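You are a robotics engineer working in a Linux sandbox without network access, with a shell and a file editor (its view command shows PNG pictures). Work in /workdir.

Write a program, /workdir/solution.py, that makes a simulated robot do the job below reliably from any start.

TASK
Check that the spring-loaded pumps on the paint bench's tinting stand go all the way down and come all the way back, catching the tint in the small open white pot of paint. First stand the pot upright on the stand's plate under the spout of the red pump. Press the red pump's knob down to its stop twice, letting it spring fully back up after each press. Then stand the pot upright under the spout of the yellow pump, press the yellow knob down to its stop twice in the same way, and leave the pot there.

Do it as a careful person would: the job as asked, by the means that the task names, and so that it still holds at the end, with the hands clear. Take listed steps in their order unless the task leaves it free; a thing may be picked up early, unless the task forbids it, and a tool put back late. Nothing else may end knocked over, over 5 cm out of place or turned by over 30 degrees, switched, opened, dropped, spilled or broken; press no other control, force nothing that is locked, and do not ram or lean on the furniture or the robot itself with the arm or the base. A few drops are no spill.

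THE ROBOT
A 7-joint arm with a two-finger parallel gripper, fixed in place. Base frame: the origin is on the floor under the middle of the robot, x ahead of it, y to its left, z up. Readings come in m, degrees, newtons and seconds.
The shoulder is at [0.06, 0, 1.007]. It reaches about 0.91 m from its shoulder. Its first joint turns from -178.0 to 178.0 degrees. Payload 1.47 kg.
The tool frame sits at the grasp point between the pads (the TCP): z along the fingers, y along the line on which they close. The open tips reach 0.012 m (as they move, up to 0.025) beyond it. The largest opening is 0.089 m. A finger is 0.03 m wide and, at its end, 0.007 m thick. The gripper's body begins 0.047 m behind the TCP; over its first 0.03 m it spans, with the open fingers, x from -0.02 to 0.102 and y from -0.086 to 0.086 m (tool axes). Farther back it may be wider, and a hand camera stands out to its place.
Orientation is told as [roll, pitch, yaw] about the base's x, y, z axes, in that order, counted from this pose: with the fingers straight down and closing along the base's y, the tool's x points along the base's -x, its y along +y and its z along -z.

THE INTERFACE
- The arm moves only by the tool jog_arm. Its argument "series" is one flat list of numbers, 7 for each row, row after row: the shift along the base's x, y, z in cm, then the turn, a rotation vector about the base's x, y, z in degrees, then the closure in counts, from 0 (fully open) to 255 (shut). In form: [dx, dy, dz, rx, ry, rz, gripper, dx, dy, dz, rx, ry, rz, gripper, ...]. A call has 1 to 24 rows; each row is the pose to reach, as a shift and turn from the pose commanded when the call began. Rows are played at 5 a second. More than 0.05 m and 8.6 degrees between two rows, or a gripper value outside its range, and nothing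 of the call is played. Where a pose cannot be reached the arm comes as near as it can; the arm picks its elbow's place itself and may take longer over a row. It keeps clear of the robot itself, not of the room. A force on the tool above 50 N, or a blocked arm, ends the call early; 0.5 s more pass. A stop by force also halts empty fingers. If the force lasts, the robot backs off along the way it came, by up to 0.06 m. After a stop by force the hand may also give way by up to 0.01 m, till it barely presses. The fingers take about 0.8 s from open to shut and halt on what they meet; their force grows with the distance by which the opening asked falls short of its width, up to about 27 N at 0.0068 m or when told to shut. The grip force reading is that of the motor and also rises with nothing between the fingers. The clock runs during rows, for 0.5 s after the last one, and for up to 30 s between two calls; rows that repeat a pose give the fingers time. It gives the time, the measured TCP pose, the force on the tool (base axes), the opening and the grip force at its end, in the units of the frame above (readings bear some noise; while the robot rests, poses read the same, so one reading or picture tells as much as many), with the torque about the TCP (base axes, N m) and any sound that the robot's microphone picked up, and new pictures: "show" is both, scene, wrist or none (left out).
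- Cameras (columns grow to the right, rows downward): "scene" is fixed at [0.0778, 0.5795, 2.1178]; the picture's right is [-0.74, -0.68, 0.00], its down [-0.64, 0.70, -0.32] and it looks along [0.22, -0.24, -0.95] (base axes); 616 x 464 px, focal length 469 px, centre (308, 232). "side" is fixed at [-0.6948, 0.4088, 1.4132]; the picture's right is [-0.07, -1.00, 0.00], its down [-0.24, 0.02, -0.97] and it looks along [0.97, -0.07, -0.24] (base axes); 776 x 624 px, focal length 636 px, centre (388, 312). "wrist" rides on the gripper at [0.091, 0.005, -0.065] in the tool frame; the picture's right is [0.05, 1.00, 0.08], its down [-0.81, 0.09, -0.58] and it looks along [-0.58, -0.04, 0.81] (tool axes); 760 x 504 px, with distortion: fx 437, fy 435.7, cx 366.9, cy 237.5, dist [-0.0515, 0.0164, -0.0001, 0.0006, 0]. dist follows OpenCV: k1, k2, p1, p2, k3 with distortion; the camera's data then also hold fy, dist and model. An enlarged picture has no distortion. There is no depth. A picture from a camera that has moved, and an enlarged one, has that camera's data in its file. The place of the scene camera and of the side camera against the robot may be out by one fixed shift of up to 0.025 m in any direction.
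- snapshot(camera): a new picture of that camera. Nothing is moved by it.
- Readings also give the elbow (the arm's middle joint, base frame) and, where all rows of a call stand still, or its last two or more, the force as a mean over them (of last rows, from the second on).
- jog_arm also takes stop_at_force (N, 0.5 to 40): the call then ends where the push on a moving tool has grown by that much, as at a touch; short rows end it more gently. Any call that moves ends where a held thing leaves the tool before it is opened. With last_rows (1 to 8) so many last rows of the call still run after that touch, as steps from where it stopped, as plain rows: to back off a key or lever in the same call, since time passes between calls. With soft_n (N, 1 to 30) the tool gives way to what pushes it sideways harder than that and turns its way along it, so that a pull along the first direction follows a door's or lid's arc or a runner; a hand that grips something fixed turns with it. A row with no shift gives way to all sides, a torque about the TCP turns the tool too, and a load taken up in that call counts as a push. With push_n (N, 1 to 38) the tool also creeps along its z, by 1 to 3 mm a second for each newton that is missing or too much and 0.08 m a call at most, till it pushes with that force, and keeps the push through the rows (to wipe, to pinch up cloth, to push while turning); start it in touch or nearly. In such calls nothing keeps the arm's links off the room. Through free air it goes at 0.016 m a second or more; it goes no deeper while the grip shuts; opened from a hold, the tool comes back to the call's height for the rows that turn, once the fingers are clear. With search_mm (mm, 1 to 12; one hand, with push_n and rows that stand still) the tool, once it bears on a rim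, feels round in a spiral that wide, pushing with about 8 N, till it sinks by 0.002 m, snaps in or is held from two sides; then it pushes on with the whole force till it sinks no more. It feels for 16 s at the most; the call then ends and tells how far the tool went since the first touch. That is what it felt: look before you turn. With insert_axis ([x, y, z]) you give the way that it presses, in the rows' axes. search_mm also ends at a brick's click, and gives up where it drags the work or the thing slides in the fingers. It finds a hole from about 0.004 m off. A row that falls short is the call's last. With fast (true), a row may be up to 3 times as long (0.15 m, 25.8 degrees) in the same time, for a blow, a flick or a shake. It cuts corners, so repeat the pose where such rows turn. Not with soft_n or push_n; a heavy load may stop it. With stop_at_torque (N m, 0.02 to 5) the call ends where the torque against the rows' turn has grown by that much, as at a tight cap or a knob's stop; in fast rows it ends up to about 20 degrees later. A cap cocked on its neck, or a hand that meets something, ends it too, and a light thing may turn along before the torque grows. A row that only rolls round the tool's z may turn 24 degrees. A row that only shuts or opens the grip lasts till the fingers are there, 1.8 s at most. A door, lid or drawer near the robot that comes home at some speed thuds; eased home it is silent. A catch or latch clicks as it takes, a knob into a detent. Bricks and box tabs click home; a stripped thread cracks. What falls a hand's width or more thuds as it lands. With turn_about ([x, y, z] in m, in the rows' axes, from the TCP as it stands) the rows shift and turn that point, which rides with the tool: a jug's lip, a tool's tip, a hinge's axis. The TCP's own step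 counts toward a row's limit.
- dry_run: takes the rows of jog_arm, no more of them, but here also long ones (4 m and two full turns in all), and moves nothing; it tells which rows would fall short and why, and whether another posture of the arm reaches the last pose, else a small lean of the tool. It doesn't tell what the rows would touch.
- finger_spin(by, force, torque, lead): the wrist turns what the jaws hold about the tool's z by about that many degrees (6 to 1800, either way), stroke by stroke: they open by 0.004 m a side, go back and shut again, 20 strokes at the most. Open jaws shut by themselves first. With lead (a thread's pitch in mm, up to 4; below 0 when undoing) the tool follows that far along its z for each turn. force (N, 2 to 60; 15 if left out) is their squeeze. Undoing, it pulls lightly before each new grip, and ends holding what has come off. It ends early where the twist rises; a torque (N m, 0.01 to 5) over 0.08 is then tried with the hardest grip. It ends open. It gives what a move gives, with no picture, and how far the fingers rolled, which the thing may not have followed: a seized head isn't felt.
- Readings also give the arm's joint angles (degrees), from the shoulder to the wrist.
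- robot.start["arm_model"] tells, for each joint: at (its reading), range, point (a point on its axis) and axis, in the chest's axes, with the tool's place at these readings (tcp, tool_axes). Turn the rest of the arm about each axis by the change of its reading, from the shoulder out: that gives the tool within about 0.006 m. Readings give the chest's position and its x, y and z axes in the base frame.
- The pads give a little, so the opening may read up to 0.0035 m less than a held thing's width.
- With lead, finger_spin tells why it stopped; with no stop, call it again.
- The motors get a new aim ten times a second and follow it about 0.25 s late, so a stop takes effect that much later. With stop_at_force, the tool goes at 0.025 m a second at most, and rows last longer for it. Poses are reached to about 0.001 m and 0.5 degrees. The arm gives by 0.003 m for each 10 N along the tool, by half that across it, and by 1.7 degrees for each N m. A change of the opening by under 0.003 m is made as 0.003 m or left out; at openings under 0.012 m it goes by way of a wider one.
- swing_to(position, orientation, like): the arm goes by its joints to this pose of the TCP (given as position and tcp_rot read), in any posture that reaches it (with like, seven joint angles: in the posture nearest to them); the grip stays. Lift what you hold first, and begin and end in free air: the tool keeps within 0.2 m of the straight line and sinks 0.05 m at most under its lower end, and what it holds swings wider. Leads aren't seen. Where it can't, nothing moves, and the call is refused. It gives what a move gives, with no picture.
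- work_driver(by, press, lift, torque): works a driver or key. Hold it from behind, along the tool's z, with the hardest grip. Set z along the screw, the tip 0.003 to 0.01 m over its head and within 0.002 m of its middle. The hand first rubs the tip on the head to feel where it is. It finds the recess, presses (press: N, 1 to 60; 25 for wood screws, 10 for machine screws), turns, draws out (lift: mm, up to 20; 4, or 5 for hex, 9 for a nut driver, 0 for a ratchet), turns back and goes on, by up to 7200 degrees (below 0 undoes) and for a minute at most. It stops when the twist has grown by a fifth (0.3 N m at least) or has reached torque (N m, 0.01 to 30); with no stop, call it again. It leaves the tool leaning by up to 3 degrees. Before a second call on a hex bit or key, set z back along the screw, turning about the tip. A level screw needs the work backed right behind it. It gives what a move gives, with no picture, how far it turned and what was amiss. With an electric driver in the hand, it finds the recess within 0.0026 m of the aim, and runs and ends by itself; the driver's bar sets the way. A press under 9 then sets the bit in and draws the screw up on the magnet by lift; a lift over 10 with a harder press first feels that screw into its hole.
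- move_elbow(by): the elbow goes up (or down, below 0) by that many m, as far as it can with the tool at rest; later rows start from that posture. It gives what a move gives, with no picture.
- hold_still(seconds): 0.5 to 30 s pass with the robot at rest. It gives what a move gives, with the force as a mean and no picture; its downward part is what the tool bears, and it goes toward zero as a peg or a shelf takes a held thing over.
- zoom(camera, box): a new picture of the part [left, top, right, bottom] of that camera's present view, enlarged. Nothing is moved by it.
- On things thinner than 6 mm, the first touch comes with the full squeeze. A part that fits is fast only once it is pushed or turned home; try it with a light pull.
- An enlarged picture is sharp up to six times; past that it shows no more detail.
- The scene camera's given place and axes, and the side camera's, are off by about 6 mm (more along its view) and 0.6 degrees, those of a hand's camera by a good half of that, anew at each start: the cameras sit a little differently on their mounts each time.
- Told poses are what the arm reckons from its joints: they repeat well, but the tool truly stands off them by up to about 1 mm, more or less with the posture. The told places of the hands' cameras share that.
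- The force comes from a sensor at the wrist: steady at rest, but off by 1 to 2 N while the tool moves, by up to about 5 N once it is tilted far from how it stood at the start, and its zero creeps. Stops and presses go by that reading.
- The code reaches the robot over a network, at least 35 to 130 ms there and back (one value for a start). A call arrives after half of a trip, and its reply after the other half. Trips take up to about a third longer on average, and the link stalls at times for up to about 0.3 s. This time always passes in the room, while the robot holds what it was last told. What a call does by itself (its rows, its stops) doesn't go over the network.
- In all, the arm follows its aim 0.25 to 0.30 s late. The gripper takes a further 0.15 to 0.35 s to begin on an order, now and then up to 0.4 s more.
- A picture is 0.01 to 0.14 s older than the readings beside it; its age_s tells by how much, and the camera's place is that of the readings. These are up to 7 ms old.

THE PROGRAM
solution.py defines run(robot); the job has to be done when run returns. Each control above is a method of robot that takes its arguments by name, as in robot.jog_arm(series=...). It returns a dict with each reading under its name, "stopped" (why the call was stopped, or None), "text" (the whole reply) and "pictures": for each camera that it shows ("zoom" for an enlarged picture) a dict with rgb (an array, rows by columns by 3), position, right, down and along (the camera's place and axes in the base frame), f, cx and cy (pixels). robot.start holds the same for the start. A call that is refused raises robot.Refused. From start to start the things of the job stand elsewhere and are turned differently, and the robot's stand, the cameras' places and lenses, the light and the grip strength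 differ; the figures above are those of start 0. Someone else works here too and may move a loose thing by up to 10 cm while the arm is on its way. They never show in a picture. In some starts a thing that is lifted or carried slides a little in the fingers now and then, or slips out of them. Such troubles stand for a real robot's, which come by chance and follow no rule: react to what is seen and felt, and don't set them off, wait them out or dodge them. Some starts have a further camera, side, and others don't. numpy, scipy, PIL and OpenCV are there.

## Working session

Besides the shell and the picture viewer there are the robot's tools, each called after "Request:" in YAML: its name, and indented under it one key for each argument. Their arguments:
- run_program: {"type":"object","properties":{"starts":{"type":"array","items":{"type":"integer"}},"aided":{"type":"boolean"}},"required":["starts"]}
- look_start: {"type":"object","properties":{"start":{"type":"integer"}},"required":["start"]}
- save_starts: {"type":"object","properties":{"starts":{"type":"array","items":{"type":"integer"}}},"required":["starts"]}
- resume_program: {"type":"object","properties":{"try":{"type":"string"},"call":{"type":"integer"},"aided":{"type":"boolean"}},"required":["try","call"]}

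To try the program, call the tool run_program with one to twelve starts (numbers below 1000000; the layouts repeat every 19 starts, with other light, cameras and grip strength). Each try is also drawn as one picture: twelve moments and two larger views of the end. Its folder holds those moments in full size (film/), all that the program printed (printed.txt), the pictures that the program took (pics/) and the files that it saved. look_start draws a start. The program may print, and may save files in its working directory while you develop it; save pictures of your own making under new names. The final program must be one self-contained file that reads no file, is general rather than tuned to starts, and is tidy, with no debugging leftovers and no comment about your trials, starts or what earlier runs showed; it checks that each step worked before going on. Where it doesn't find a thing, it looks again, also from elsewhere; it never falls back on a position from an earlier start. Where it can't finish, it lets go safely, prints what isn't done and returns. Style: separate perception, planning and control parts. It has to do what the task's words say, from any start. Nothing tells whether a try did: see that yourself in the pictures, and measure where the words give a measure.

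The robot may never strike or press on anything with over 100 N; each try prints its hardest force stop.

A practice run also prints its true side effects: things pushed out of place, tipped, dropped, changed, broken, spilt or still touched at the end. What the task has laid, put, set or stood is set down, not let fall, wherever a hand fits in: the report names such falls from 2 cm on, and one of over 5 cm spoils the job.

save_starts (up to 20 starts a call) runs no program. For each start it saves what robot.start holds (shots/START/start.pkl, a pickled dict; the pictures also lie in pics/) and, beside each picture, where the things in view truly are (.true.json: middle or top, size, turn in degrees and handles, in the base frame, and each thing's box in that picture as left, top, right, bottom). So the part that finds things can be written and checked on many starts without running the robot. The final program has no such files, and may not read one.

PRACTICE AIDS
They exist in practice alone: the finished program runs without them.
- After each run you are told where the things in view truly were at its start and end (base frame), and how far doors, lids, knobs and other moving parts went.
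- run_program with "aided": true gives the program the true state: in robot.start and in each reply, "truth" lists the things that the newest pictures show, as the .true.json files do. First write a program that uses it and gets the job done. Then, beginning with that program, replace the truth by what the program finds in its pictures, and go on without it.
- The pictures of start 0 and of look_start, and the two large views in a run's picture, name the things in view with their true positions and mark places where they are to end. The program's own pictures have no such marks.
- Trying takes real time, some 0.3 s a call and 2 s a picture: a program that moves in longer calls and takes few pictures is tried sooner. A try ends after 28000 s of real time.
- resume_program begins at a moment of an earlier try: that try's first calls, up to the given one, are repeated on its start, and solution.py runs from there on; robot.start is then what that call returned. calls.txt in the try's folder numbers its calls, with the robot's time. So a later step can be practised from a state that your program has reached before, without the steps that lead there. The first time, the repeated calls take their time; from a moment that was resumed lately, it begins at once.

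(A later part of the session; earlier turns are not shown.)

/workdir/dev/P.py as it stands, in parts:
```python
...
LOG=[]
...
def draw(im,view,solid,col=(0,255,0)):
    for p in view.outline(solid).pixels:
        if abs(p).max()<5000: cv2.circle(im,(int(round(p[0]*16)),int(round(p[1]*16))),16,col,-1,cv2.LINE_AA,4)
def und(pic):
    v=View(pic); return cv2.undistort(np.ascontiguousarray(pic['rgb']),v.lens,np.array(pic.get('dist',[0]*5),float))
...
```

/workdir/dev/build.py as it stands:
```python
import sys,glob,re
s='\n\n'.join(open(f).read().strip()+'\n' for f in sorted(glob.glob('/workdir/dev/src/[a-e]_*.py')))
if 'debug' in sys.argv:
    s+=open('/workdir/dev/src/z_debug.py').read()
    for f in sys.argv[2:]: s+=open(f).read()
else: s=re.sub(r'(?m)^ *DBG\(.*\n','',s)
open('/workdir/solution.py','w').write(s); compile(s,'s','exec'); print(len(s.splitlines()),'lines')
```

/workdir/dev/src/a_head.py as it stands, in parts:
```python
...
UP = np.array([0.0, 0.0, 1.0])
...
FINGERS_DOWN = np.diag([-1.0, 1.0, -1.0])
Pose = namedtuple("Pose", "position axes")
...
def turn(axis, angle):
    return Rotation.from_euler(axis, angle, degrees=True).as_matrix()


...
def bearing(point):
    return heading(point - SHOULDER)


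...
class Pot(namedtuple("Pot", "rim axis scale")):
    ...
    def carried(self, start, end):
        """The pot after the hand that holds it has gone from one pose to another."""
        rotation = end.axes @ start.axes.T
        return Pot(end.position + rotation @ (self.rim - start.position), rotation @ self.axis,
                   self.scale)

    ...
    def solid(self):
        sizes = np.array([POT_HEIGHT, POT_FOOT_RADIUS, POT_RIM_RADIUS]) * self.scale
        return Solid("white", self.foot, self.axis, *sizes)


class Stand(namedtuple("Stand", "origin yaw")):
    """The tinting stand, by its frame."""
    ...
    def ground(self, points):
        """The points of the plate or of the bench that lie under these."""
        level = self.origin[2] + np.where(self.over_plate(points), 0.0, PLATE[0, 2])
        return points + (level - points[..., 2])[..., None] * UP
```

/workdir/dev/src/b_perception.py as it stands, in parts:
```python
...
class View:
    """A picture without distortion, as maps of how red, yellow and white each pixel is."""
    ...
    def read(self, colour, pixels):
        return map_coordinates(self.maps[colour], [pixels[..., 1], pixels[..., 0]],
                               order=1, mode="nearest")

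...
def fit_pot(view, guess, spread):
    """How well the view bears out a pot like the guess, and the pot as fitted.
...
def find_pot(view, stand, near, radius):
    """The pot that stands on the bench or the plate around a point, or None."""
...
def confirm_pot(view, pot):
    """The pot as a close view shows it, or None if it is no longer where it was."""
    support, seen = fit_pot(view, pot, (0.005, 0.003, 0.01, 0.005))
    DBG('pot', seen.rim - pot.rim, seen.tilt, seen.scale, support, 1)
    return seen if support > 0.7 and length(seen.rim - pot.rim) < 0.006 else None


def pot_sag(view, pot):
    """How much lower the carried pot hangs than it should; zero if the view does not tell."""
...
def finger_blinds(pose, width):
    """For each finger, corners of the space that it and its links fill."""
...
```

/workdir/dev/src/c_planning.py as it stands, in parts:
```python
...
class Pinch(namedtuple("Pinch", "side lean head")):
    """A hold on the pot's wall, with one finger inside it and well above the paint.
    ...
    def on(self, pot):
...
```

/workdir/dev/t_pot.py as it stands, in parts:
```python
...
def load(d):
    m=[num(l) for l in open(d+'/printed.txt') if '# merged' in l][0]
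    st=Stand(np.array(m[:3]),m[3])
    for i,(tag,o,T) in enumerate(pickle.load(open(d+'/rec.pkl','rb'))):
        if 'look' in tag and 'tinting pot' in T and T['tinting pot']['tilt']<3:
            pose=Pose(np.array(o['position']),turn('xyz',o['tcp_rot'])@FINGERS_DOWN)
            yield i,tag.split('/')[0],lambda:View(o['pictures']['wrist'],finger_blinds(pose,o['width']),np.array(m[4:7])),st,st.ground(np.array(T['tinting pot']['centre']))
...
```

View /workdir/dev/a.png

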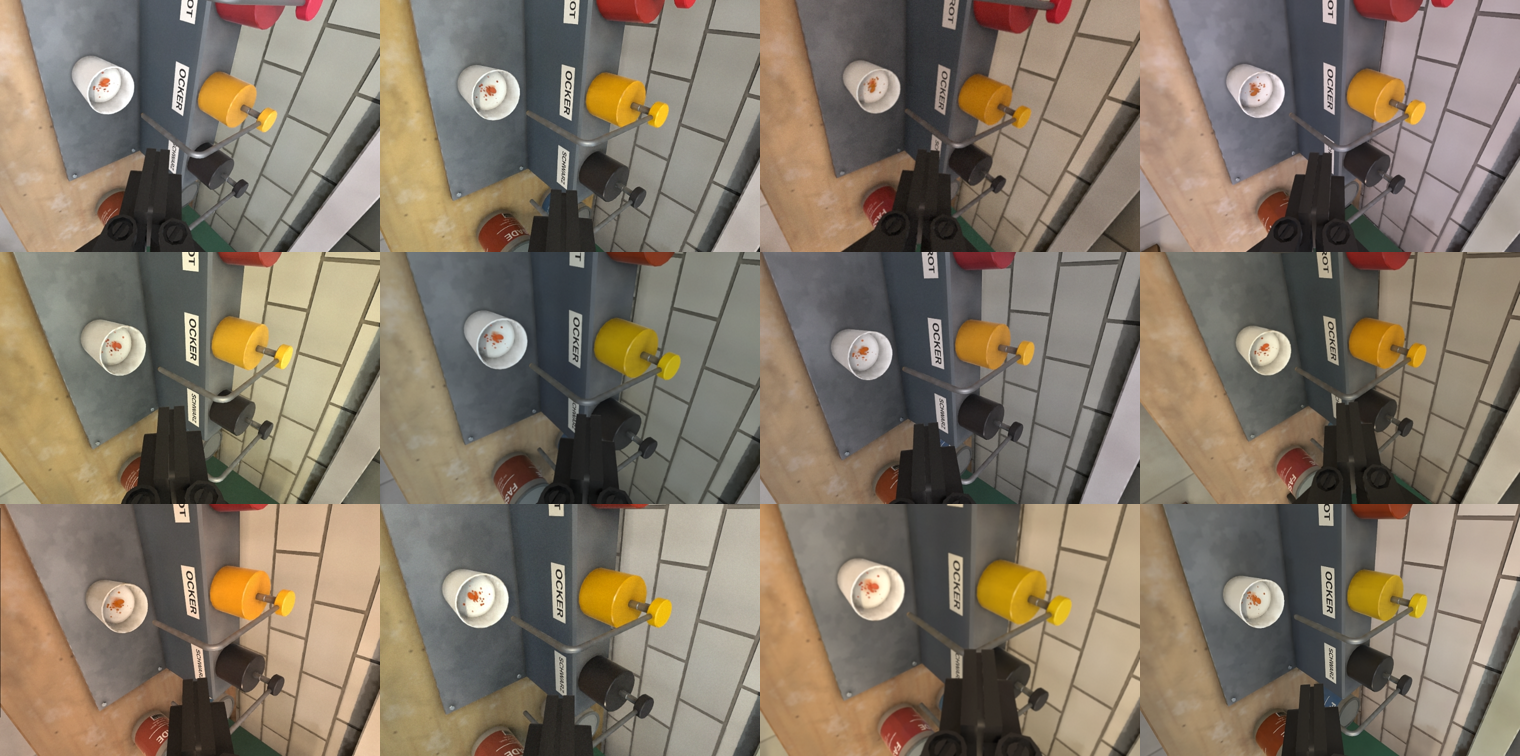

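View /workdir/dev/b.png

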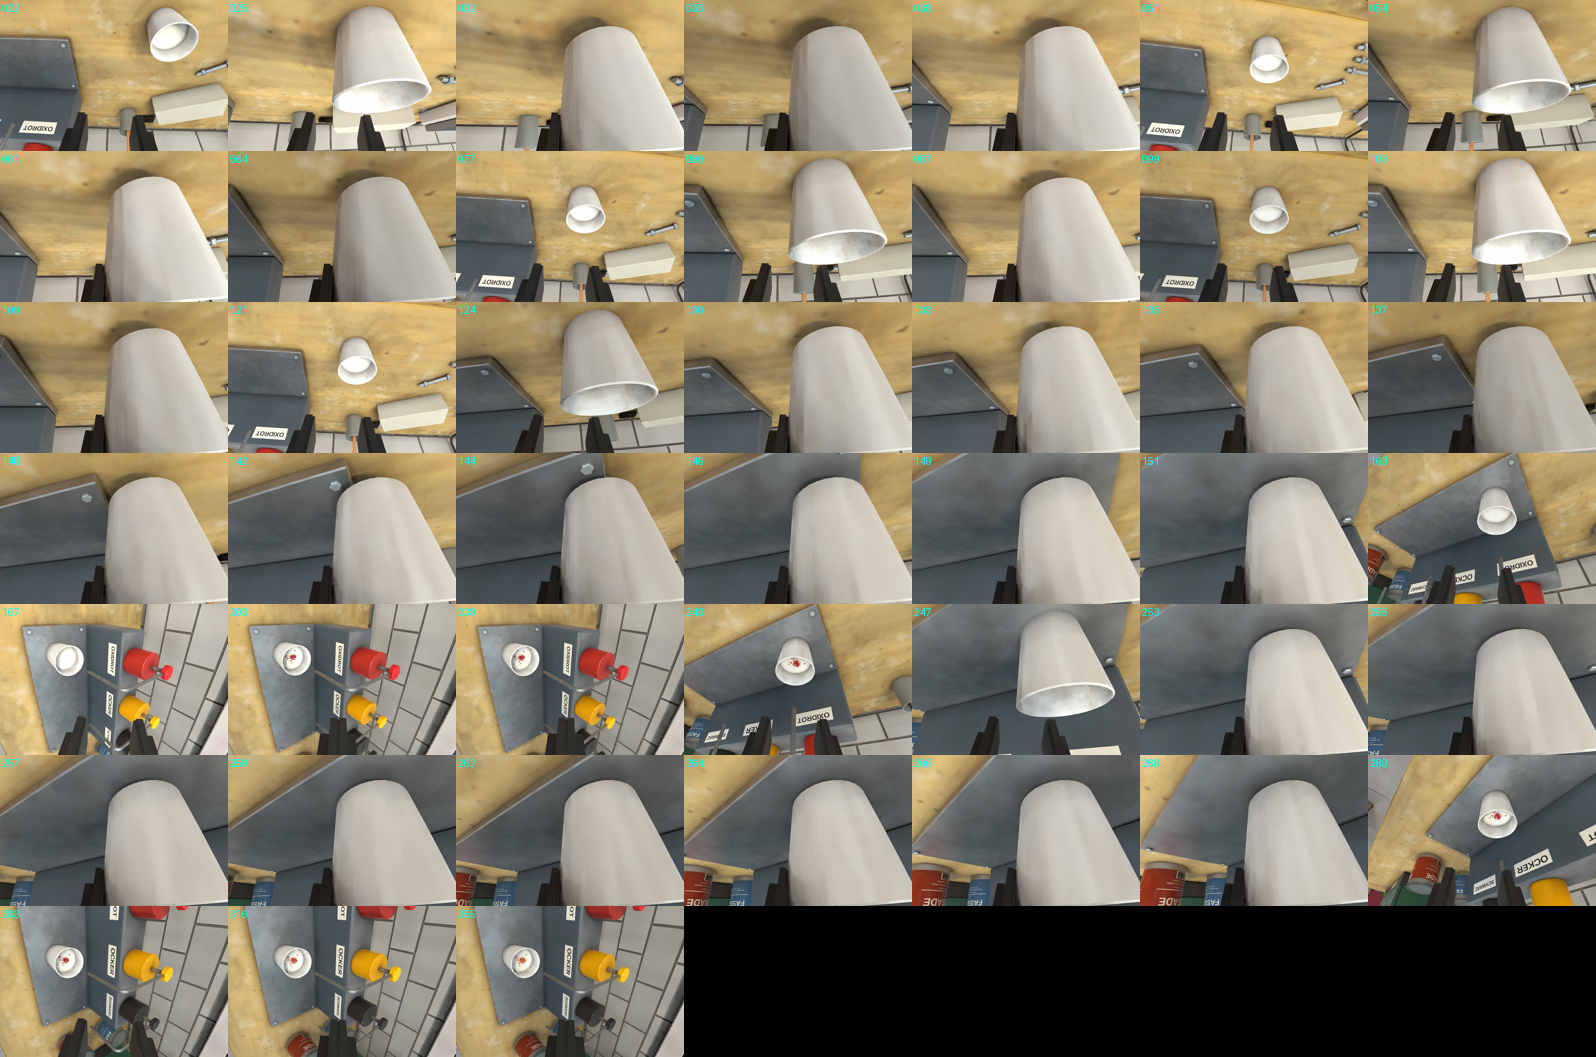

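```bash
cd /workdir && cp solution.py dev/final_v1.py && cp -r dev/src dev/src_v2 && grep -B12 -A1 "SLID" runs/020_start34/printed.txt | sed 's/ T \[[^]]*\]//; s/ q \[[^]]*\]//' | grep -v "carry/move" | cut -c1-170; cat dev/P.py; ls dev/*.py; python dev/build.py debug
```

```text
22 stand_pot_under/move_pot/move 46.2 [0.4213, 0.2603, 0.9738] F [0.3, 1.0, -0.3] w 0.0365 pot [0.417, 0.302, 0.929] 0 [-0.0, -0.0, -0.0] 
23 move_pot/grip/rise 48.2 [0.4213, 0.2603, 0.9739] F [0.16, 0.86, -0.09] w 0.0087 pot [0.419, 0.301, 0.929] 0 [-0.0, -0.0, -0.0] 
25 carry/look/rise 52.1 [0.421, 0.2611, 1.0026] F [0.27, 0.95, -3.46] w 0.0087 pot [0.419, 0.301, 0.958] 1 [-0.0, -0.0, -0.0] 
   # sag 2.311 1.411 0.836
27 carry/look/rise 56.0 [0.4277, 0.234, 1.0027] F [0.26, 0.94, -3.25] w 0.0087 pot [0.428, 0.275, 0.958] 1 [-0.0, -0.0, -0.0] 
   # sag -0.45 1.574 0.815
29 carry/look/rise 59.8 [0.4335, 0.207, 1.002] F [0.2, 1.02, -3.31] w 0.0087 pot [0.437, 0.248, 0.958] 1 [-0.0, -0.0, -0.0] 
   # sag 7.7 3.531 0.707
The pot does not hang as it was gripped: setting it down to grip it anew.
   # SLID 0.008 -3.12 0.009 0.009 [-0. -0.  0.]
30 let_go/set_down/move 64.0 [0.4338, 0.2064, 0.9739] F [0.0, 0.9, -2.1] w 0.0087 pot [0.437, 0.247, 0.929] 1 [-0.0, -0.0, -0.0] STOP stopped in row 18: the force on the 
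--
   # pot [0.4376 0.2472 0.9735] 0.035 1.0 1.0 0
41 close_in/go_to/move 82.8 [0.423, 0.2025, 1.0147] F [0.1, 0.8, 0.0] w 0.0365 pot [0.436, 0.246, 0.929] 0 [-0.0, -0.0, -0.0] 
   # pinch 1 35 -30.0
42 move_pot/look/rise 84.2 [0.4237, 0.2033, 1.0155] F [0.23, 0.88, 0.02] w 0.0365 pot [0.436, 0.246, 0.929] 0 [-0.0, -0.0, -0.0] 
   # pot [0.0014 0.0011 0.0005] 0.157 1.0 0.834 1
43 move_pot/zero_force/rise 85.6 [0.4237, 0.2033, 1.0155] F [0.23, 0.85, 0.01] w 0.0365 pot [0.436, 0.246, 0.929] 0 [-0.0, -0.0, -0.0] 
44 stand_pot_under/move_pot/move 90.9 [0.4366, 0.2059, 0.9735] F [0.2, 0.8, -0.1] w 0.0365 pot [0.436, 0.246, 0.929] 0 [-0.0, -0.0, -0.0] 
45 move_pot/grip/rise 92.9 [0.4366, 0.206, 0.9736] F [0.21, 1.21, 0.25] w 0.0084 pot [0.439, 0.246, 0.929] 1 [-0.0, -0.0, -0.0] 
47 carry/look/rise 96.7 [0.4375, 0.2063, 1.0023] F [0.1, 0.98, -3.26] w 0.0084 pot [0.439, 0.246, 0.958] 1 [-0.0, -0.0, -0.0] 
   # sag 7.543 2.594 0.756
The pot does not hang as it was gripped: setting it down to grip it anew.
   # SLID 0.008 -3.27 0.008 0.008 [-0. -0.  0.]
48 let_go/set_down/move 101.0 [0.4376, 0.2059, 0.9738] F [-0.1, 1.0, -2.0] w 0.0084 pot [0.44, 0.246, 0.929] 1 [-0.0, -0.0, -0.0] STOP stopped in row 18: the force on the
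import sys,glob; sys.path.insert(0,'/workdir/dev')
LOG=[]
def DBG(*a): LOG.append(a)
for f in sorted(glob.glob('/workdir/dev/src/[a-e]_*.py')): exec(compile(open(f).read(),f,'exec'))
np.set_printoptions(precision=3,suppress=True,linewidth=200)
def true_stand(T):
    r=np.array(T['red tint pump']['handles'][0]); y=np.array(T['yellow tint pump']['handles'][0])
    g=np.array(T['red tint stand']['top']); gy=np.array(T['yellow tint stand']['top'])
    return Stand(g,heading((y-r)+(gy-g)))
def draw(im,view,solid,col=(0,255,0)):
    for p in view.outline(solid).pixels:
        if abs(p).max()<5000: cv2.circle(im,(int(round(p[0]*16)),int(round(p[1]*16))),16,col,-1,cv2.LINE_AA,4)
def und(pic):
    v=View(pic); return cv2.undistort(np.ascontiguousarray(pic['rgb']),v.lens,np.array(pic.get('dist',[0]*5),float))
def wview(o):
    pose=Pose(np.array(o['position']),turn('xyz',o['tcp_rot'])@FINGERS_DOWN)
    return View(o['pictures']['wrist'],finger_blinds(pose,o['width']))
dev/P.py
dev/aided.py
dev/build.py
dev/count.py
dev/ed.py
dev/final_v1.py
dev/kin.py
dev/m.py
dev/mont.py
dev/rec.py
dev/summ.py
dev/t_br.py
dev/t_cal.py
dev/t_cam.py
dev/t_comp.py
dev/t_conf.py
dev/t_hand.py
dev/t_knee.py
dev/t_plan.py
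dev/t_pot.py
dev/t_rec.py
dev/t_scene.py
dev/t_vis.py
dev/util.py
dev/x_max.py
dev/x_rec.py
dev/x_relax.py
dev/x_slip.py
977 lines
```

Request:
run_program:
  starts: [162275,984003]
  aided: true

```text
start 162275: the program ran to its end; ended at 538 s after 305 calls; force stops 0; side effects: none; picture: runs/023_start162275/film.png
truly, at the start (base frame, m): tinting pot middle [0.417, 0.302, 0.929], turned 171.0 degrees; red tint stand top [0.522, -0.032, 0.899], turned -96.0 degrees; red tint pump middle [0.634, -0.044, 1.189], slid to -0.0 (shut 0.0, open 0.013); yellow tint stand top [0.504, -0.201, 0.899], turned -96.0 degrees; yellow tint pump middle [0.616, -0.213, 1.189], slid to -0.0 (shut 0.0, open 0.013); black tint pump middle [0.597, -0.382, 1.189], slid to -0.0 (shut 0.0, open 0.013)
truly, at the end (base frame, m): tinting pot middle [0.502, -0.201, 0.944], turned 123.0 degrees; red tint stand top [0.522, -0.032, 0.899], turned -96.0 degrees; red tint pump middle [0.634, -0.044, 1.189], slid to -0.0 (shut 0.0, open 0.013); yellow tint stand top [0.504, -0.201, 0.899], turned -96.0 degrees; yellow tint pump middle [0.616, -0.213, 1.189], slid to -0.0 (shut 0.0, open 0.013); black tint pump middle [0.597, -0.382, 1.189], slid to -0.0 (shut 0.0, open 0.013)
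truly, parts that move: red tint pump slides from 0 (shut) to 13 (open) mm: -0 at the start, -0 to 13 on the way, -0 at the end; yellow tint pump slides from 0 (shut) to 13 (open) mm: -0 at the start, -0 to 13 on the way, -0 at the end; black tint pump slides from 0 (shut) to 13 (open) mm: -0 at the start, -0 to -0 on the way, -0 at the end
1445, 1.3025] F [-0.7, -0.7, -0.4] T [0.16, -0.09, 0.08] w 0.0 q [15, -50, -21, 113, -18, 71, -88] pot [0.502, -0.201, 0.944] 0 [-0.0, -0.0, -0.0] 
305 look/rest/rise 538.2 [0.3797, -0.1446, 1.3025] F [-0.74, -0.59, -0.4] T [0.14, -0.1, 0.06] w 0.0 q [15, -50, -21, 113, -18, 71, -88] pot [0.502, -0.201, 0.944] 0 [-0.0, -0.0, -0.0] 
   # pot [ 0.5021 -0.2     0.9894] 0.076 1.0 1.0 0
   # knob [ 0.519  -0.0286  0.902   0.0011] 0.937
Done: both pumps went down to their stops and came back twice.
                                                                                                                                                                                                                                                                                                                                                                                                                                                                                                                                                                                                                                                                                                                                                                                                                                                                                                                                                                                                                                                                                                                                                                                                                                                                                                                                                                                                                                                                                                                                                                                                                       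                                                                                                                                                                                                                                                                                                                                                                                                                                                         .

start 984003: the program ran to its end; ended at 369 s after 208 calls; force stops 0; side effects: none; picture: runs/023_start984003/film.png
truly, at the start (base frame, m): tinting pot middle [0.172, 0.323, 0.918], turned 177.0 degrees; red tint stand top [0.328, 0.374, 0.888], turned -48.0 degrees; red tint pump middle [0.412, 0.449, 1.178], slid to -0.0 (shut 0.0, open 0.013); yellow tint stand top [0.441, 0.247, 0.888], turned -48.0 degrees; yellow tint pump middle [0.525, 0.322, 1.178], slid to -0.0 (shut 0.0, open 0.013); black tint pump middle [0.638, 0.195, 1.178], slid to -0.0 (shut 0.0, open 0.013)
truly, at the end (base frame, m): tinting pot middle [0.443, 0.246, 0.933], turned 132.0 degrees; red tint stand top [0.328, 0.374, 0.888], turned -48.0 degrees; red tint pump middle [0.412, 0.449, 1.178], slid to -0.0 (shut 0.0, open 0.013); yellow tint stand top [0.441, 0.247, 0.888], turned -48.0 degrees; yellow tint pump middle [0.525, 0.322, 1.178], slid to -0.0 (shut 0.0, open 0.013); black tint pump middle [0.638, 0.195, 1.178], slid to -0.0 (shut 0.0, open 0.013)
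truly, parts that move: red tint pump slides from 0 (shut) to 13 (open) mm: -0 at the start, -0 to 13 on the way, -0 at the end; yellow tint pump slides from 0 (shut) to 13 (open) mm: -0 at the start, -0 to 13 on the way, -0 at the end; black tint pump slides from 0 (shut) to 13 (open) mm: -0 at the start, -0 to -0 on the way, -0 at the end
 [0.3156, 0.1941, 1.2882] F [-0.2, 0.9, -0.1] T [-0.15, -0.07, -0.08] w 0.0 q [36, -51, -1, 121, 4, 67, -96] pot [0.443, 0.246, 0.933] 0 [-0.0, -0.0, -0.0] 
208 look/rest/rise 369.3 [0.3158, 0.1942, 1.2883] F [-0.11, 0.89, -0.03] T [-0.16, -0.07, -0.07] w 0.0 q [36, -51, -1, 121, 4, 68, -96] pot [0.443, 0.246, 0.933] 0 [-0.0, -0.0, -0.0] 
   # pot [0.4447 0.2445 0.9782] 0.076 1.0 1.0 0
   # knob [0.3255 0.3711 0.8898 0.0008] 0.939
Done: both pumps went down to their stops and came back twice.
                                                                                                                                                                                                                                                                                                                                                                                                                                                                                                                                                                                                                                                                                                                                                                                                                                                                                                                                                                                                                                                                                                                                                                                                                                                                                                                                                                                                                                                                                                                                                                                                                       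                                                                                                                                                                                                                                                                                                                                                                                                                                                         .
```

```bash
cd /workdir && cp dev/final_v1.py solution.py; for s in 162275 984003; do grep -E "carry/move|# sag|SLID|grip/rest" runs/023_start$s/printed.txt | sed 's/ T \[[^]]*\]//; s/ q \[[^]]*\]//; s/\[-0.0, -0.0, -0.0\]//' | cut -c1-150 | head -36; echo; done; cat dev/t_conf.py | head -40; python - <<'E'
import pickle
r=pickle.load(open('/workdir/runs/023_start162275/rec.pkl','rb'))
print(r[8][2]['tinting pot'])
E
```

```text
14 grip/rest/rise 29.7 [0.4273, -0.0737, 1.4145] F [-0.23, -0.28, -0.32] w 0.0359 pot [0.417, 0.302, 0.929] 0  
23 grip/rest/rise 48.9 [0.4195, 0.2609, 0.9738] F [-0.1, -0.25, 0.41] w 0.0091 pot [0.417, 0.301, 0.929] 0  
24 move_pot/carry/move 51.3 [0.4196, 0.2598, 1.0033] F [-0.3, -0.3, -3.2] w 0.0091 pot [0.417, 0.301, 0.959] 0  
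   # sag 0.992 0.806 0.796
26 move_pot/carry/move 55.0 [0.4256, 0.2337, 1.0034] F [-0.4, -0.5, -2.9] w 0.0091 pot [0.426, 0.275, 0.959] 1  
   # sag -0.03 1.135 0.866
28 move_pot/carry/move 58.9 [0.4326, 0.2061, 1.0033] F [-0.1, -0.3, -3.0] w 0.0091 pot [0.435, 0.247, 0.959] 0  
   # sag 12.004 1.385 0.723
   # SLID 0.012 -3.03 0.009 0.009 [-0. -0.  0.]
34 grip/rest/rise 71.6 [0.4323, 0.2059, 0.974] F [-0.29, -0.49, -0.16] w 0.0369 pot [0.435, 0.246, 0.929] 0  
36 grip/rest/rise 76.0 [0.4202, 0.204, 1.0139] F [-0.22, -0.59, -0.04] w 0.0369 pot [0.435, 0.246, 0.929] 0  
45 grip/rest/rise 94.5 [0.4335, 0.2046, 0.9725] F [-0.33, -0.52, 0.15] w 0.0091 pot [0.436, 0.245, 0.929] 0  
46 move_pot/carry/move 97.7 [0.4332, 0.2052, 1.0029] F [-0.4, -0.4, -2.9] w 0.0091 pot [0.435, 0.246, 0.959] 1  
   # sag 4.267 1.745 0.68
48 move_pot/carry/move 101.3 [0.4386, 0.1778, 1.0034] F [-0.5, -0.4, -2.8] w 0.0091 pot [0.444, 0.218, 0.96] 0  
   # sag 10.099 1.401 0.784
   # SLID 0.01 -3.21 0.009 0.009 [-0. -0.  0.]
54 grip/rest/rise 113.6 [0.4388, 0.1779, 0.9725] F [-0.28, -0.5, 0.03] w 0.0369 pot [0.444, 0.218, 0.929] 0  
56 grip/rest/rise 118.0 [0.4275, 0.1768, 1.0127] F [-0.3, -0.6, -0.02] w 0.0369 pot [0.444, 0.218, 0.929] 0  
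65 grip/rest/rise 135.5 [0.4392, 0.1778, 0.9736] F [-0.19, -0.66, 0.03] w 0.0087 pot [0.445, 0.218, 0.929] 0  
66 move_pot/carry/move 137.9 [0.4384, 0.1768, 1.0028] F [-0.2, -0.7, -3.2] w 0.0087 pot [0.444, 0.218, 0.958] 1  
   # sag 10.563 2.722 0.748
   # SLID 0.011 -3.27 0.009 0.009 [-0. -0.  0.]
72 grip/rest/rise 150.8 [0.4381, 0.1769, 0.9736] F [-0.44, -0.61, -0.41] w 0.0365 pot [0.444, 0.218, 0.929] 0  
74 grip/rest/rise 155.3 [0.4265, 0.175, 1.0136] F [-0.28, -0.57, -0.23] w 0.0365 pot [0.444, 0.218, 0.929] 0  
83 grip/rest/rise 173.2 [0.4385, 0.1766, 0.9739] F [-0.37, -0.89, -0.04] w 0.0087 pot [0.444, 0.217, 0.929] 0  
84 move_pot/carry/move 175.6 [0.4391, 0.1766, 1.0025] F [-0.3, -0.6, -3.6] w 0.0087 pot [0.445, 0.217, 0.958] 1  
   # sag 9.531 1.916 0.76
   # SLID 0.01 -3.38 0.009 0.009 [-0. -0.  0.]
90 grip/rest/rise 188.1 [0.4386, 0.1762, 0.9738] F [-0.39, -0.67, -0.46] w 0.0365 pot [0.444, 0.217, 0.929] 0  
92 grip/rest/rise 192.5 [0.4273, 0.1749, 1.0143] F [-0.21, -0.7, -0.22] w 0.0365 pot [0.444, 0.217, 0.929] 0  
101 grip/rest/rise 210.0 [0.4288, 0.1786, 0.9736] F [-0.07, -0.79, 0.2] w 0.0091 pot [0.443, 0.217, 0.929] 1  
102 move_pot/carry/move 212.4 [0.4285, 0.1769, 1.0032] F [-0.4, -0.4, -3.7] w 0.0091 pot [0.443, 0.215, 0.959] 1  
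   # sag 1.141 1.391 0.817
104 move_pot/carry/move 216.1 [0.4349, 0.1519, 1.0029] F [-0.5, -0.6, -3.5] w 0.0091 pot [0.451, 0.189, 0.959] 1  
   # sag 0.711 1.238 0.809

14 grip/rest/rise 27.6 [0.2973, 0.2709, 1.3974] F [-0.14, 0.9, -0.01] w 0.0367 pot [0.172, 0.323, 0.918] 0  
23 grip/rest/rise 47.1 [0.1981, 0.2882, 0.9635] F [0.56, 0.97, 0.29] w 0.0088 pot [0.175, 0.323, 0.918] 0  
24 move_pot/carry/move 49.5 [0.1974, 0.2894, 0.992] F [0.5, 1.6, -3.6] w 0.0088 pot [0.174, 0.323, 0.947] 1  
   # sag -0.502 1.26 1.0
26 move_pot/carry/move 53.2 [0.2218, 0.296, 0.9921] F [0.1, 1.1, -3.4] w 0.0088 pot [0.2, 0.331, 0.947] 1  
   # sag -0.741 1.154 1.0
28 move_pot/carry/move 56.9 [0.2458, 0.3032, 0.9921] F [0.2, 1.1, -3.3] w 0.0088 pot [0.226, 0.339, 0.947] 0  
   # sag -0.537 1.273 1.0
30 move_pot/carry/move 60.6 [0.2701, 0.3104, 0.9918] F [0.6, 1.1, -3.3] w 0.0088 pot [0.252, 0.348, 0.947] 1  
   # sag -0.487 1.781 0.987
32 move_pot/carry/move 64.3 [0.2939, 0.3187, 0.9921] F [-0.1, 1.2, -3.4] w 0.0088 pot [0.277, 0.357, 0.947] 1  
   # sag -0.608 1.235 1.0
34 move_pot/carry/move 68.0 [0.3185, 0.3261, 0.9914] F [0.0, 0.9, -3.3] w 0.0088 pot [0.304, 0.365, 0.947] 1  
   # sag -0.435 1.136 1.0
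36 move_pot/carry/move 71.8 [0.3429, 0.3328, 0.9923] F [0.3, 1.0, -3.0] w 0.0088 pot [0.33, 0.372, 0.947] 1  
   # sag -0.231 1.293 1.0
42 grip/rest/rise 83.3 [0.3422, 0.3328, 0.9786] F [0.45, 1.32, 0.07] w 0.0364 pot [0.33, 0.372, 0.933] 0  
44 grip/rest/rise 87.8 [0.3319, 0.327, 1.0184] F [0.47, 0.87, 0.23] w 0.0364 pot [0.33, 0.372, 0.933] 0  
51 grip/rest/rise 99.4 [0.2024, 0.3197, 1.289] F [0.53, 0.78, 0.16] w 0.0 pot [0.33, 0.372, 0.933] 0  
80 grip/rest/rise 147.7 [0.2025, 0.3206, 1.2888] F [0.93, 1.29, 0.04] w 0.0 pot [0.33, 0.372, 0.933] 0  
111 grip/rest/rise 199.0 [0.203, 0.3205, 1.2886] F [0.44, 0.69, 0.08] w 0.0367 pot [0.33, 0.372, 0.933] 0  
121 grip/rest/rise 218.4 [0.3444, 0.3311, 0.9789] F [-0.23, 1.5, 0.27] w 0.0088 pot [0.332, 0.371, 0.934] 1  
122 move_pot/carry/move 220.3 [0.3442, 0.3312, 0.9916] F [0.0, 1.0, -3.7] w 0.0085 pot [0.333, 0.371, 0.945] 1  
   # sag 1.574 1.632 1.0
124 move_pot/carry/move 223.8 [0.3492, 0.3087, 0.9922] F [0.0, 0.9, -3.4] w 0.0085 pot [0.34, 0.35, 0.946] 2  
   # sag 1.579 2.095 1.0
126 move_pot/carry/move 227.5 [0.3527, 0.2865, 0.992] F [0.2, 0.6, -3.8] w 0.0085 pot [0.346, 0.328, 0.945] 2  
   # sag 2.101 2.115 1.0
128 move_pot/carry/move 231.0 [0.3579, 0.2629, 0.9915] F [0.2, 1.1, -3.3] w 0.0085 pot [0.352, 0.305, 0.945] 2  
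   # sag 1.625 2.034 1.0
130 move_pot/carry/move 234.5 [0.3619, 0.2407, 0.9923] F [0.0, 0.9, -3.4] w 0.0085 pot [0.358, 0.282, 0.946] 1  
   # sag 1.657 1.707 1.028
132 move_pot/carry/move 238.4 [0.3885, 0.2292, 0.9917] F [-0.2, 1.1, -3.3] w 0.0085 pot [0.387, 0.271, 0.945] 2  
   # sag 1.783 1.911 1.0
134 move_pot/carry/move 242.3 [0.413, 0.2162, 0.9913] F [0.0, 1.0, -3.4] w 0.0085 pot [0.415, 0.258, 0.945] 2  
   # sag 1.587 2.18 1.0

from t_pot import *
def one(d):
    rng=np.random.default_rng(0); out=[]
    m=[num(l) for l in open(d+'/printed.txt') if '# merged' in l][0]; st=Stand(np.array(m[:3]),m[3]); pot=None
    rec=pickle.load(open(d+'/rec.pkl','rb'))
    for i,(tag,o,T) in enumerate(rec):
        if not(tag.startswith('close_in') or (tag.startswith('search_pot') and i+1<len(rec) and rec[i+1][0].startswith('close_in'))): continue
        pose=Pose(np.array(o['position']),turn('xyz',o['tcp_rot'])@FINGERS_DOWN)
        v=View(o['pictures']['wrist'],finger_blinds(pose,o['width']),np.array(m[4:7]))
        if tag.startswith('search'): pot=find_pot(v,st,st.ground(np.array(T['tinting pot']['centre'])),.04); continue
        if pot is None: continue
        for off in (0,.008,.012,.02,.035,.06):
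            e=pot._replace(rim=pot.rim+turn('z',rng.uniform(0,360))@[off,0,0])
            s,p=fit_pot(v,e,(.005,.003,.01,.005))
            out.append((off,s,length(p.rim-e.rim)*1000,length(p.rim-pot.rim)*1000,pot.tilt))
    return out
R=np.array(sum(Pool(2).map(one,sorted(sum([glob.glob(f'/workdir/runs/{a}*') for a in sys.argv[1:]],[]))),[]))
np.set_printoptions(precision=2)
for off in np.unique(R[:,0]):
    r=R[R[:,0]==off]; near=r[r[:,2]<8]
    print(off,len(r),'sup',np.sort(r[:,1])[:6] if off==0 else np.sort(near[:,1])[::-1][:6],'shift',np.sort(r[:,2])[-4:],'accepted err',np.sort(near[near[:,1]>.6][:,3])[-4:])
{'name': 'tinting pot', 'centre': [0.426, 0.275, 0.959], 'size': [0.09, 0.088, 0.09], 'yaw': 167.0, 'tilt': 1, 'foot_top_z': [0.913, 1.005]}
```

```bash
cd /workdir/dev && cat > t_sag.py <<'E'
from P import *
import pickle,re,os
from multiprocessing import Pool
num=lambda s:[float(x) for x in re.findall(r'-?\d+\.?\d*(?:e-?\d+)?',s)]
def pose_of(o): return Pose(np.array(o['position']),turn('xyz',o['tcp_rot'])@FINGERS_DOWN)
def cases(d):
    L=open(d+'/printed.txt').read().splitlines()
    m=[num(l) for l in L if '# merged' in l][0]; st=Stand(np.array(m[:3]),m[3]); err=np.array(m[4:7])
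    rec={o['t']:(o,T) for tag,o,T in pickle.load(open(d+'/rec.pkl','rb'))}
    out=[]; t=None; pot=None
    for l in L:
        k=re.match(r'\d+ \S+ ([\d.]+) \[',l)
        if k: t=float(k.group(1))
        if '# pot' in l:
            v=num(l); o,T=rec[t]; view=View(o['pictures']['wrist'],finger_blinds(pose_of(o),o['width']),err)
            if v[-1]==0: pot=find_pot(view,st,st.ground(np.array(v[:3])),.02) or pot
            else: pot=confirm_pot(view,pot) or pot; c0=np.array(T['tinting pot']['centre'])
        if '# pinch' in l: v=num(l); pinch=Pinch(v[0],v[1],v[2]+bearing(pot.rim))
        if '# sag' in l:
            o,T=rec[t]; e=pot.carried(pinch.on(pot),pose_of(o)); tp=T['tinting pot']
            true=(e.rim[2]-pot.rim[2])-(tp['centre'][2]-c0[2])+.037*np.sin(np.radians(tp['tilt']))
            out.append((os.path.basename(d),t,o,err,e,true,num(l)))
    return out
def view_of(c): o=c[2]; return View(o['pictures']['wrist'],finger_blinds(pose_of(o),o['width']),c[3])
if __name__=='__main__':
    ds=sorted(sum([glob.glob(f'/workdir/runs/{a}_*') for a in ('017','020','023')],[]))
    C=sum(Pool(2).map(cases,ds),[]); pickle.dump(C,open('sag.pkl','wb')); print(len(C))
    for i,c in enumerate(C):
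        if c[5]>.004 or c[6][0]>4: print(i,c[0],c[1],'true %.1f'%(c[5]*1000),c[6])
E
python t_sag.py
```

```text
multiprocessing.pool.RemoteTraceback: 
"""
Traceback (most recent call last):
  File "/workdir/dev/t_sag.py", line 17, in cases
    else: pot=confirm_pot(view,pot) or pot; c0=np.array(T['tinting pot']['centre'])
              ~~~~~~~~~~~^^^^^^^^^^
  File "/workdir/dev/src/b_perception.py", line 231, in confirm_pot
    support, seen = fit_pot(view, pot, (0.005, 0.003, 0.01, 0.005))
                    ~~~~~~~^^^^^^^^^^^^^^^^^^^^^^^^^^^^^^^^^^^^^^^^
  File "/workdir/dev/src/b_perception.py", line 207, in fit_pot
    [*guess.rim, 0, 0, guess.scale], np.repeat(spread, [2, 1, 2, 1]))
      ^^^^^^^^^
AttributeError: 'NoneType' object has no attribute 'rim'
"""

The above exception was the direct cause of the following exception:

Traceback (most recent call last):
  File "/workdir/dev/t_sag.py", line 27, in <module>
    C=sum(Pool(2).map(cases,ds),[]); pickle.dump(C,open('sag.pkl','wb')); print(len(C))
          ~~~~~~~~~~~^^^^^^^^^^
AttributeError: 'NoneType' object has no attribute 'rim'
```

```bash
cd /workdir/dev && grep -E "# pot|# pinch|# sag" ../runs/017_start80465/printed.txt | head -6;  grep -E "# pot|# pinch|# sag" ../runs/020_start34/printed.txt | head -6
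python - <<'E'
s=open('t_sag.py').read()
s=s.replace("""            if v[-1]==0: pot=find_pot(view,st,st.ground(np.array(v[:3])),.02) or pot
            else: pot=""","""            if not close: pot=find_pot(view,st,st.ground(np.array(T['tinting pot']['centre'])),.02) or pot
            else: close=False; pot=""").replace("v=num(l); pinch=","close=True; v=num(l); pinch=").replace("t=None; pot=None","t=None; pot=None; close=False")
open('t_sag.py','w').write(s)
E
python t_sag.py
```

```text
   # pot [0.0326 0.552  0.9722] 0.123 0.999 0.0 0.93 0.925
   # pot [0.0274 0.5688 0.9687] 1.991 0.999 -0.003 0.572 0.599
   # pot [0.0325 0.5526 0.9717] 0.037 0.999 -0.0 0.982 0.983
   # pot [0.0267 0.5717 0.9691] 3.43 0.999 -0.003 0.524 0.618
   # pot [0.0324 0.5527 0.9718] 0.068 1.0 -0.0 1.0 0.983
   # pot [0.0267 0.5727 0.9694] 3.937 0.999 -0.002 0.554 0.598
   # pot [0.4185 0.3025 0.9739] 0.052 1.0 0.959 0
   # pinch 1 35 -30.0
   # pot [-0.0004  0.0002  0.0004] 0.221 1.0 0.908 1
   # sag 2.311 1.411 0.836
   # sag -0.45 1.574 0.815
   # sag 7.7 3.531 0.707multiprocessing.pool.RemoteTraceback: 
"""
Traceback (most recent call last):
  File "/workdir/dev/t_sag.py", line 20, in cases
    o,T=rec[t]; e=pot.carried(pinch.on(pot),pose_of(o)); tp=T['tinting pot']
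                              ^^^^^
UnboundLocalError: cannot access local variable 'pinch' where it is not associated with a value
"""

The above exception was the direct cause of the following exception:

Traceback (most recent call last):
  File "/workdir/dev/t_sag.py", line 27, in <module>
    C=sum(Pool(2).map(cases,ds),[]); pickle.dump(C,open('sag.pkl','wb')); print(len(C))
          ~~~~~~~~~~~^^^^^^^^^^
UnboundLocalError: cannot access local variable 'pinch' where it is not associated with a value
```

```bash
cd /workdir/dev && python - <<'E'
s=open('t_sag.py').read()
i=s.index("        if '# pot' in l:"); j=s.index("            true=")
s=s[:i]+"""        if k and t in rec: last=rec[t]
        if '# pot' in l and last[0]['position'][2]>1.1:
            o,T=last; view=View(o['pictures']['wrist'],finger_blinds(pose_of(o),o['width']),err); far=(view,T)
        if 'stand_pot_under/move_pot/move' in l:
            c0=np.array(far[1]['tinting pot']['centre']); pot=find_pot(far[0],st,st.ground(c0),.02)
            o,T=last; pot=confirm_pot(View(o['pictures']['wrist'],finger_blinds(pose_of(o),o['width']),err),pot) or pot
            gp=np.array(num(l)[2:5]); ax=None
        if '# sag' in l:
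            o,T=rec[t]; ax=pose_of(o).axes if ax is None else ax; e=pot.carried(Pose(gp,ax),pose_of(o)); tp=T['tinting pot']
"""+s[j:]
open('t_sag.py','w').write(s)
E
python t_sag.py
```

```text
435
17 017_start148713 242.4 true 6.2 [5.124, 3.822, 0.999]
18 017_start148713 246.3 true 5.8 [4.959, 4.051, 1.0]
19 017_start148713 250.2 true 10.8 [9.447, 6.499, 0.903]
43 017_start319507 56.8 true 4.4 [9.212, 1.867, 0.743]
167 017_start80465 130.8 true 2.0 [4.046, 3.317, 0.911]
181 017_start813133 53.5 true 28.0 [28.899, 1.084, 1.0]
227 017_start984154 226.3 true 11.9 [12.011, 0.59, 0.756]
290 020_start32 83.3 true 7.6 [6.611, 5.534, 0.948]
291 020_start32 87.2 true 7.5 [6.757, 5.298, 0.95]
292 020_start32 91.2 true 7.6 [7.204, 5.421, 0.972]
319 020_start34 59.8 true -0.0 [7.7, 3.531, 0.707]
320 020_start34 96.7 true 0.4 [7.543, 2.594, 0.756]
343 020_start35 61.0 true 7.9 [-0.186, 1.995, 0.764]
344 020_start35 64.9 true 7.5 [0.068, 1.948, 0.749]
345 020_start35 68.5 true 7.6 [6.844, 1.996, 0.968]
346 020_start35 72.2 true 7.4 [6.771, 2.035, 0.977]
347 020_start35 75.8 true 7.6 [6.922, 2.043, 1.0]
348 020_start35 79.6 true 7.9 [6.771, 2.163, 1.0]
349 020_start35 83.3 true 7.7 [6.748, 1.904, 1.0]
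350 020_start35 86.9 true 6.6 [7.172, 1.87, 1.0]
397 023_start162275 60.3 true -0.9 [12.004, 1.385, 0.723]
398 023_start162275 99.1 true -0.6 [4.267, 1.745, 0.68]
399 023_start162275 102.8 true -1.0 [10.099, 1.401, 0.784]
400 023_start162275 139.3 true 1.0 [10.563, 2.722, 0.748]
401 023_start162275 177.0 true -0.1 [9.531, 1.916, 0.76]
```

```bash
cd /workdir/dev && cat > t_sag2.py <<'E'
from t_sag import *
C=pickle.load(open('sag.pkl','rb')); rows=[]
for i in (399,320,343):
    c=C[i]; v=view_of(c); im=und(c[2]['pictures']['wrist'])
    s,p=max([fit_pot(v,c[4]._replace(rim=c[4].rim-d*UP),(.005,.01,.05,.001)) for d in (0,.01,.02)],key=itemgetter(0))
    draw(im,v,c[4].solid()); draw(im,v,p.solid(),(255,0,0)); print(s,c[4].lowest-p.lowest)
    w=v.maps['white']; w=np.dstack([np.clip(w/w.max()*255,0,255).astype(np.uint8)]*3)
    rows.append(np.hstack([im[:330,250:],w[:330,250:]]))
cv2.imwrite('a.png',np.vstack(rows)[...,::-1])
E
python t_sag2.py
```

```text
0.7759713299980033 0.009141894243960835
0.7418078628938061 0.007786346220788554
0.7660072725223629 0.00033851695331355014
```

View /workdir/dev/a.png

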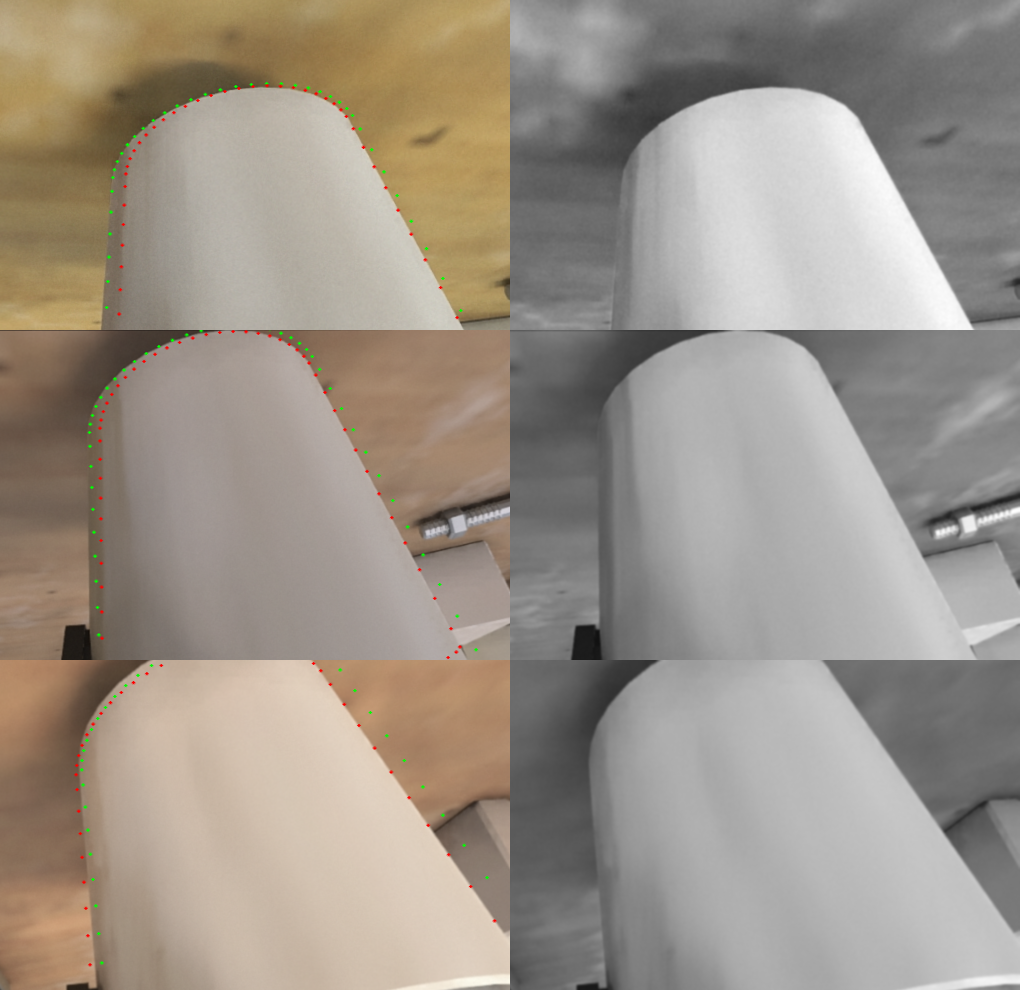

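```bash
cd /workdir/dev && cat > t_sag3.py <<'E'
from t_sag import *
C=pickle.load(open('sag.pkl','rb'))
def maps(im):
    r,g,b=cv2.split(cv2.GaussianBlur(im.astype(np.float32),(0,0),.8)); mx=np.maximum.reduce([r,g,b])+20; mn=np.minimum.reduce([r,g,b]); m=2*np.median(mx)
    return {'now':mn/m,'ratio':mn/m*mn/mx*1.3,'ratio2':mn/m*(mn/mx)**2*1.7,'sum':mn/m+mn/mx,'lin':(mn-.5*(mx-20-mn))/m,'sum2':mn/m+2*mn/mx}
def one(i):
    c=C[i]; v=view_of(c); out=[]
    for k,m in maps(und(c[2]['pictures']['wrist'])).items():
        v.maps['white']=m; LOG.clear(); s=pot_sag(v,c[4]); out.append((s*1000,LOG[-1][-1],c[5]*1000))
    return out
if __name__=='__main__':
    R=np.array(Pool(4).map(one,range(len(C)))); np.save('R.npy',R)
    for j,k in enumerate(maps(np.ones((9,9,3)))):
        e=R[:,j,0]-R[:,j,2]; print(k,'false',((R[:,j,0]>7)&(R[:,j,2]<5)).sum(),'err hi',np.sort(e)[-6:].round(1),'lo',np.sort(e)[:5].round(1),'sd %.2f'%e.std(),'sup',np.percentile(R[:,j,1],[0,2,10,50]).round(2))
E
nproc; time python t_sag3.py; cat t_pot.py
```

```text
2
now false 5 err hi [ 5.4  7.3  7.7  8.8  9.8 12.2] lo [-7.6 -7.2 -6.3 -2.9 -2.3] sd 1.38 sup [0.52 0.61 0.72 0.96]
ratio false 3 err hi [ 3.1  4.8  7.   7.2 10.  10.5] lo [-9.5 -8.5 -6.3 -2.1 -2. ] sd 1.30 sup [0.46 0.61 0.74 0.97]
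ratio2 false 4 err hi [ 2.8  3.4  6.9  9.4 20.6 21.7] lo [-11.9  -9.2  -6.3  -3.2  -2. ] sd 1.87 sup [0.5  0.62 0.77 0.97]
sum false 1 err hi [2.4 2.7 3.  3.4 3.7 7.7] lo [-11.9 -10.2  -6.3  -3.3  -3.2] sd 1.15 sup [0.57 0.62 0.76 0.97]
lin false 3 err hi [1.8 1.8 3.  7.2 7.7 8.4] lo [-9.4 -6.3 -3.3 -2.1 -2.1] sd 1.07 sup [0.54 0.61 0.76 0.97]
sum2 false 3 err hi [ 2.7  2.9  2.9  7.6  8.2 20.7] lo [-11.9 -10.2  -6.3  -4.4  -3.6] sd 1.58 sup [0.57 0.62 0.77 0.97]
import sys,pickle,glob,re
from P import *
from multiprocessing import Pool
num=lambda s:[float(x) for x in re.findall(r'-?\d+\.?\d*(?:e-?\d+)?',s)]
def load(d):
    m=[num(l) for l in open(d+'/printed.txt') if '# merged' in l][0]
    st=Stand(np.array(m[:3]),m[3])
    for i,(tag,o,T) in enumerate(pickle.load(open(d+'/rec.pkl','rb'))):
        if 'look' in tag and 'tinting pot' in T and T['tinting pot']['tilt']<3:
            pose=Pose(np.array(o['position']),turn('xyz',o['tcp_rot'])@FINGERS_DOWN)
            yield i,tag.split('/')[0],lambda:View(o['pictures']['wrist'],finger_blinds(pose,o['width']),np.array(m[4:7])),st,st.ground(np.array(T['tinting pot']['centre']))
def one(d):
    rng=np.random.default_rng(0); out=[]
    for i,tag,v,st,foot in load(d):
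        if tag not in('close_in','search_pot'): continue
        v=v()
        for off in ((.003,.015,.03,.06) if tag=='close_in' else (.1,)):
            near=st.ground(foot+turn('z',rng.uniform(0,360))@[off,0,0]); LOG.clear()
            p=find_pot(v,st,near,.025 if tag=='close_in' else .3)
            out.append((d[14:],i,tag,off,LOG[-1][-2],length((LOG[-1][1]-foot)[:2])*1000,LOG[-1][2]))
    return out
if __name__=='__main__':
    R=sum(Pool(4).map(one,sorted(sum([glob.glob(f'/workdir/runs/{a}*') for a in sys.argv[1:]],[]))),[])
    for key in sorted({r[2:4] for r in R}):
        r=[x for x in R if x[2:4]==key]; good=[x[4] for x in r if x[5]<6]; bad=[x[4] for x in r if x[5]>=6]
        print(key,len(r),'good',len(good),np.sort(good)[:4],'bad',len(bad),np.sort(bad)[::-1][:6],'tilt',max(x[6] for x in r if x[4]>.7) if max(x[4] for x in r)>.7 else '')
    for x in R:
        if x[5]>=6 and x[4]>.7: print(x[:4],np.array(x[4:]))
real	1m41.509s
user	3m15.931s
sys	0m3.975s
```

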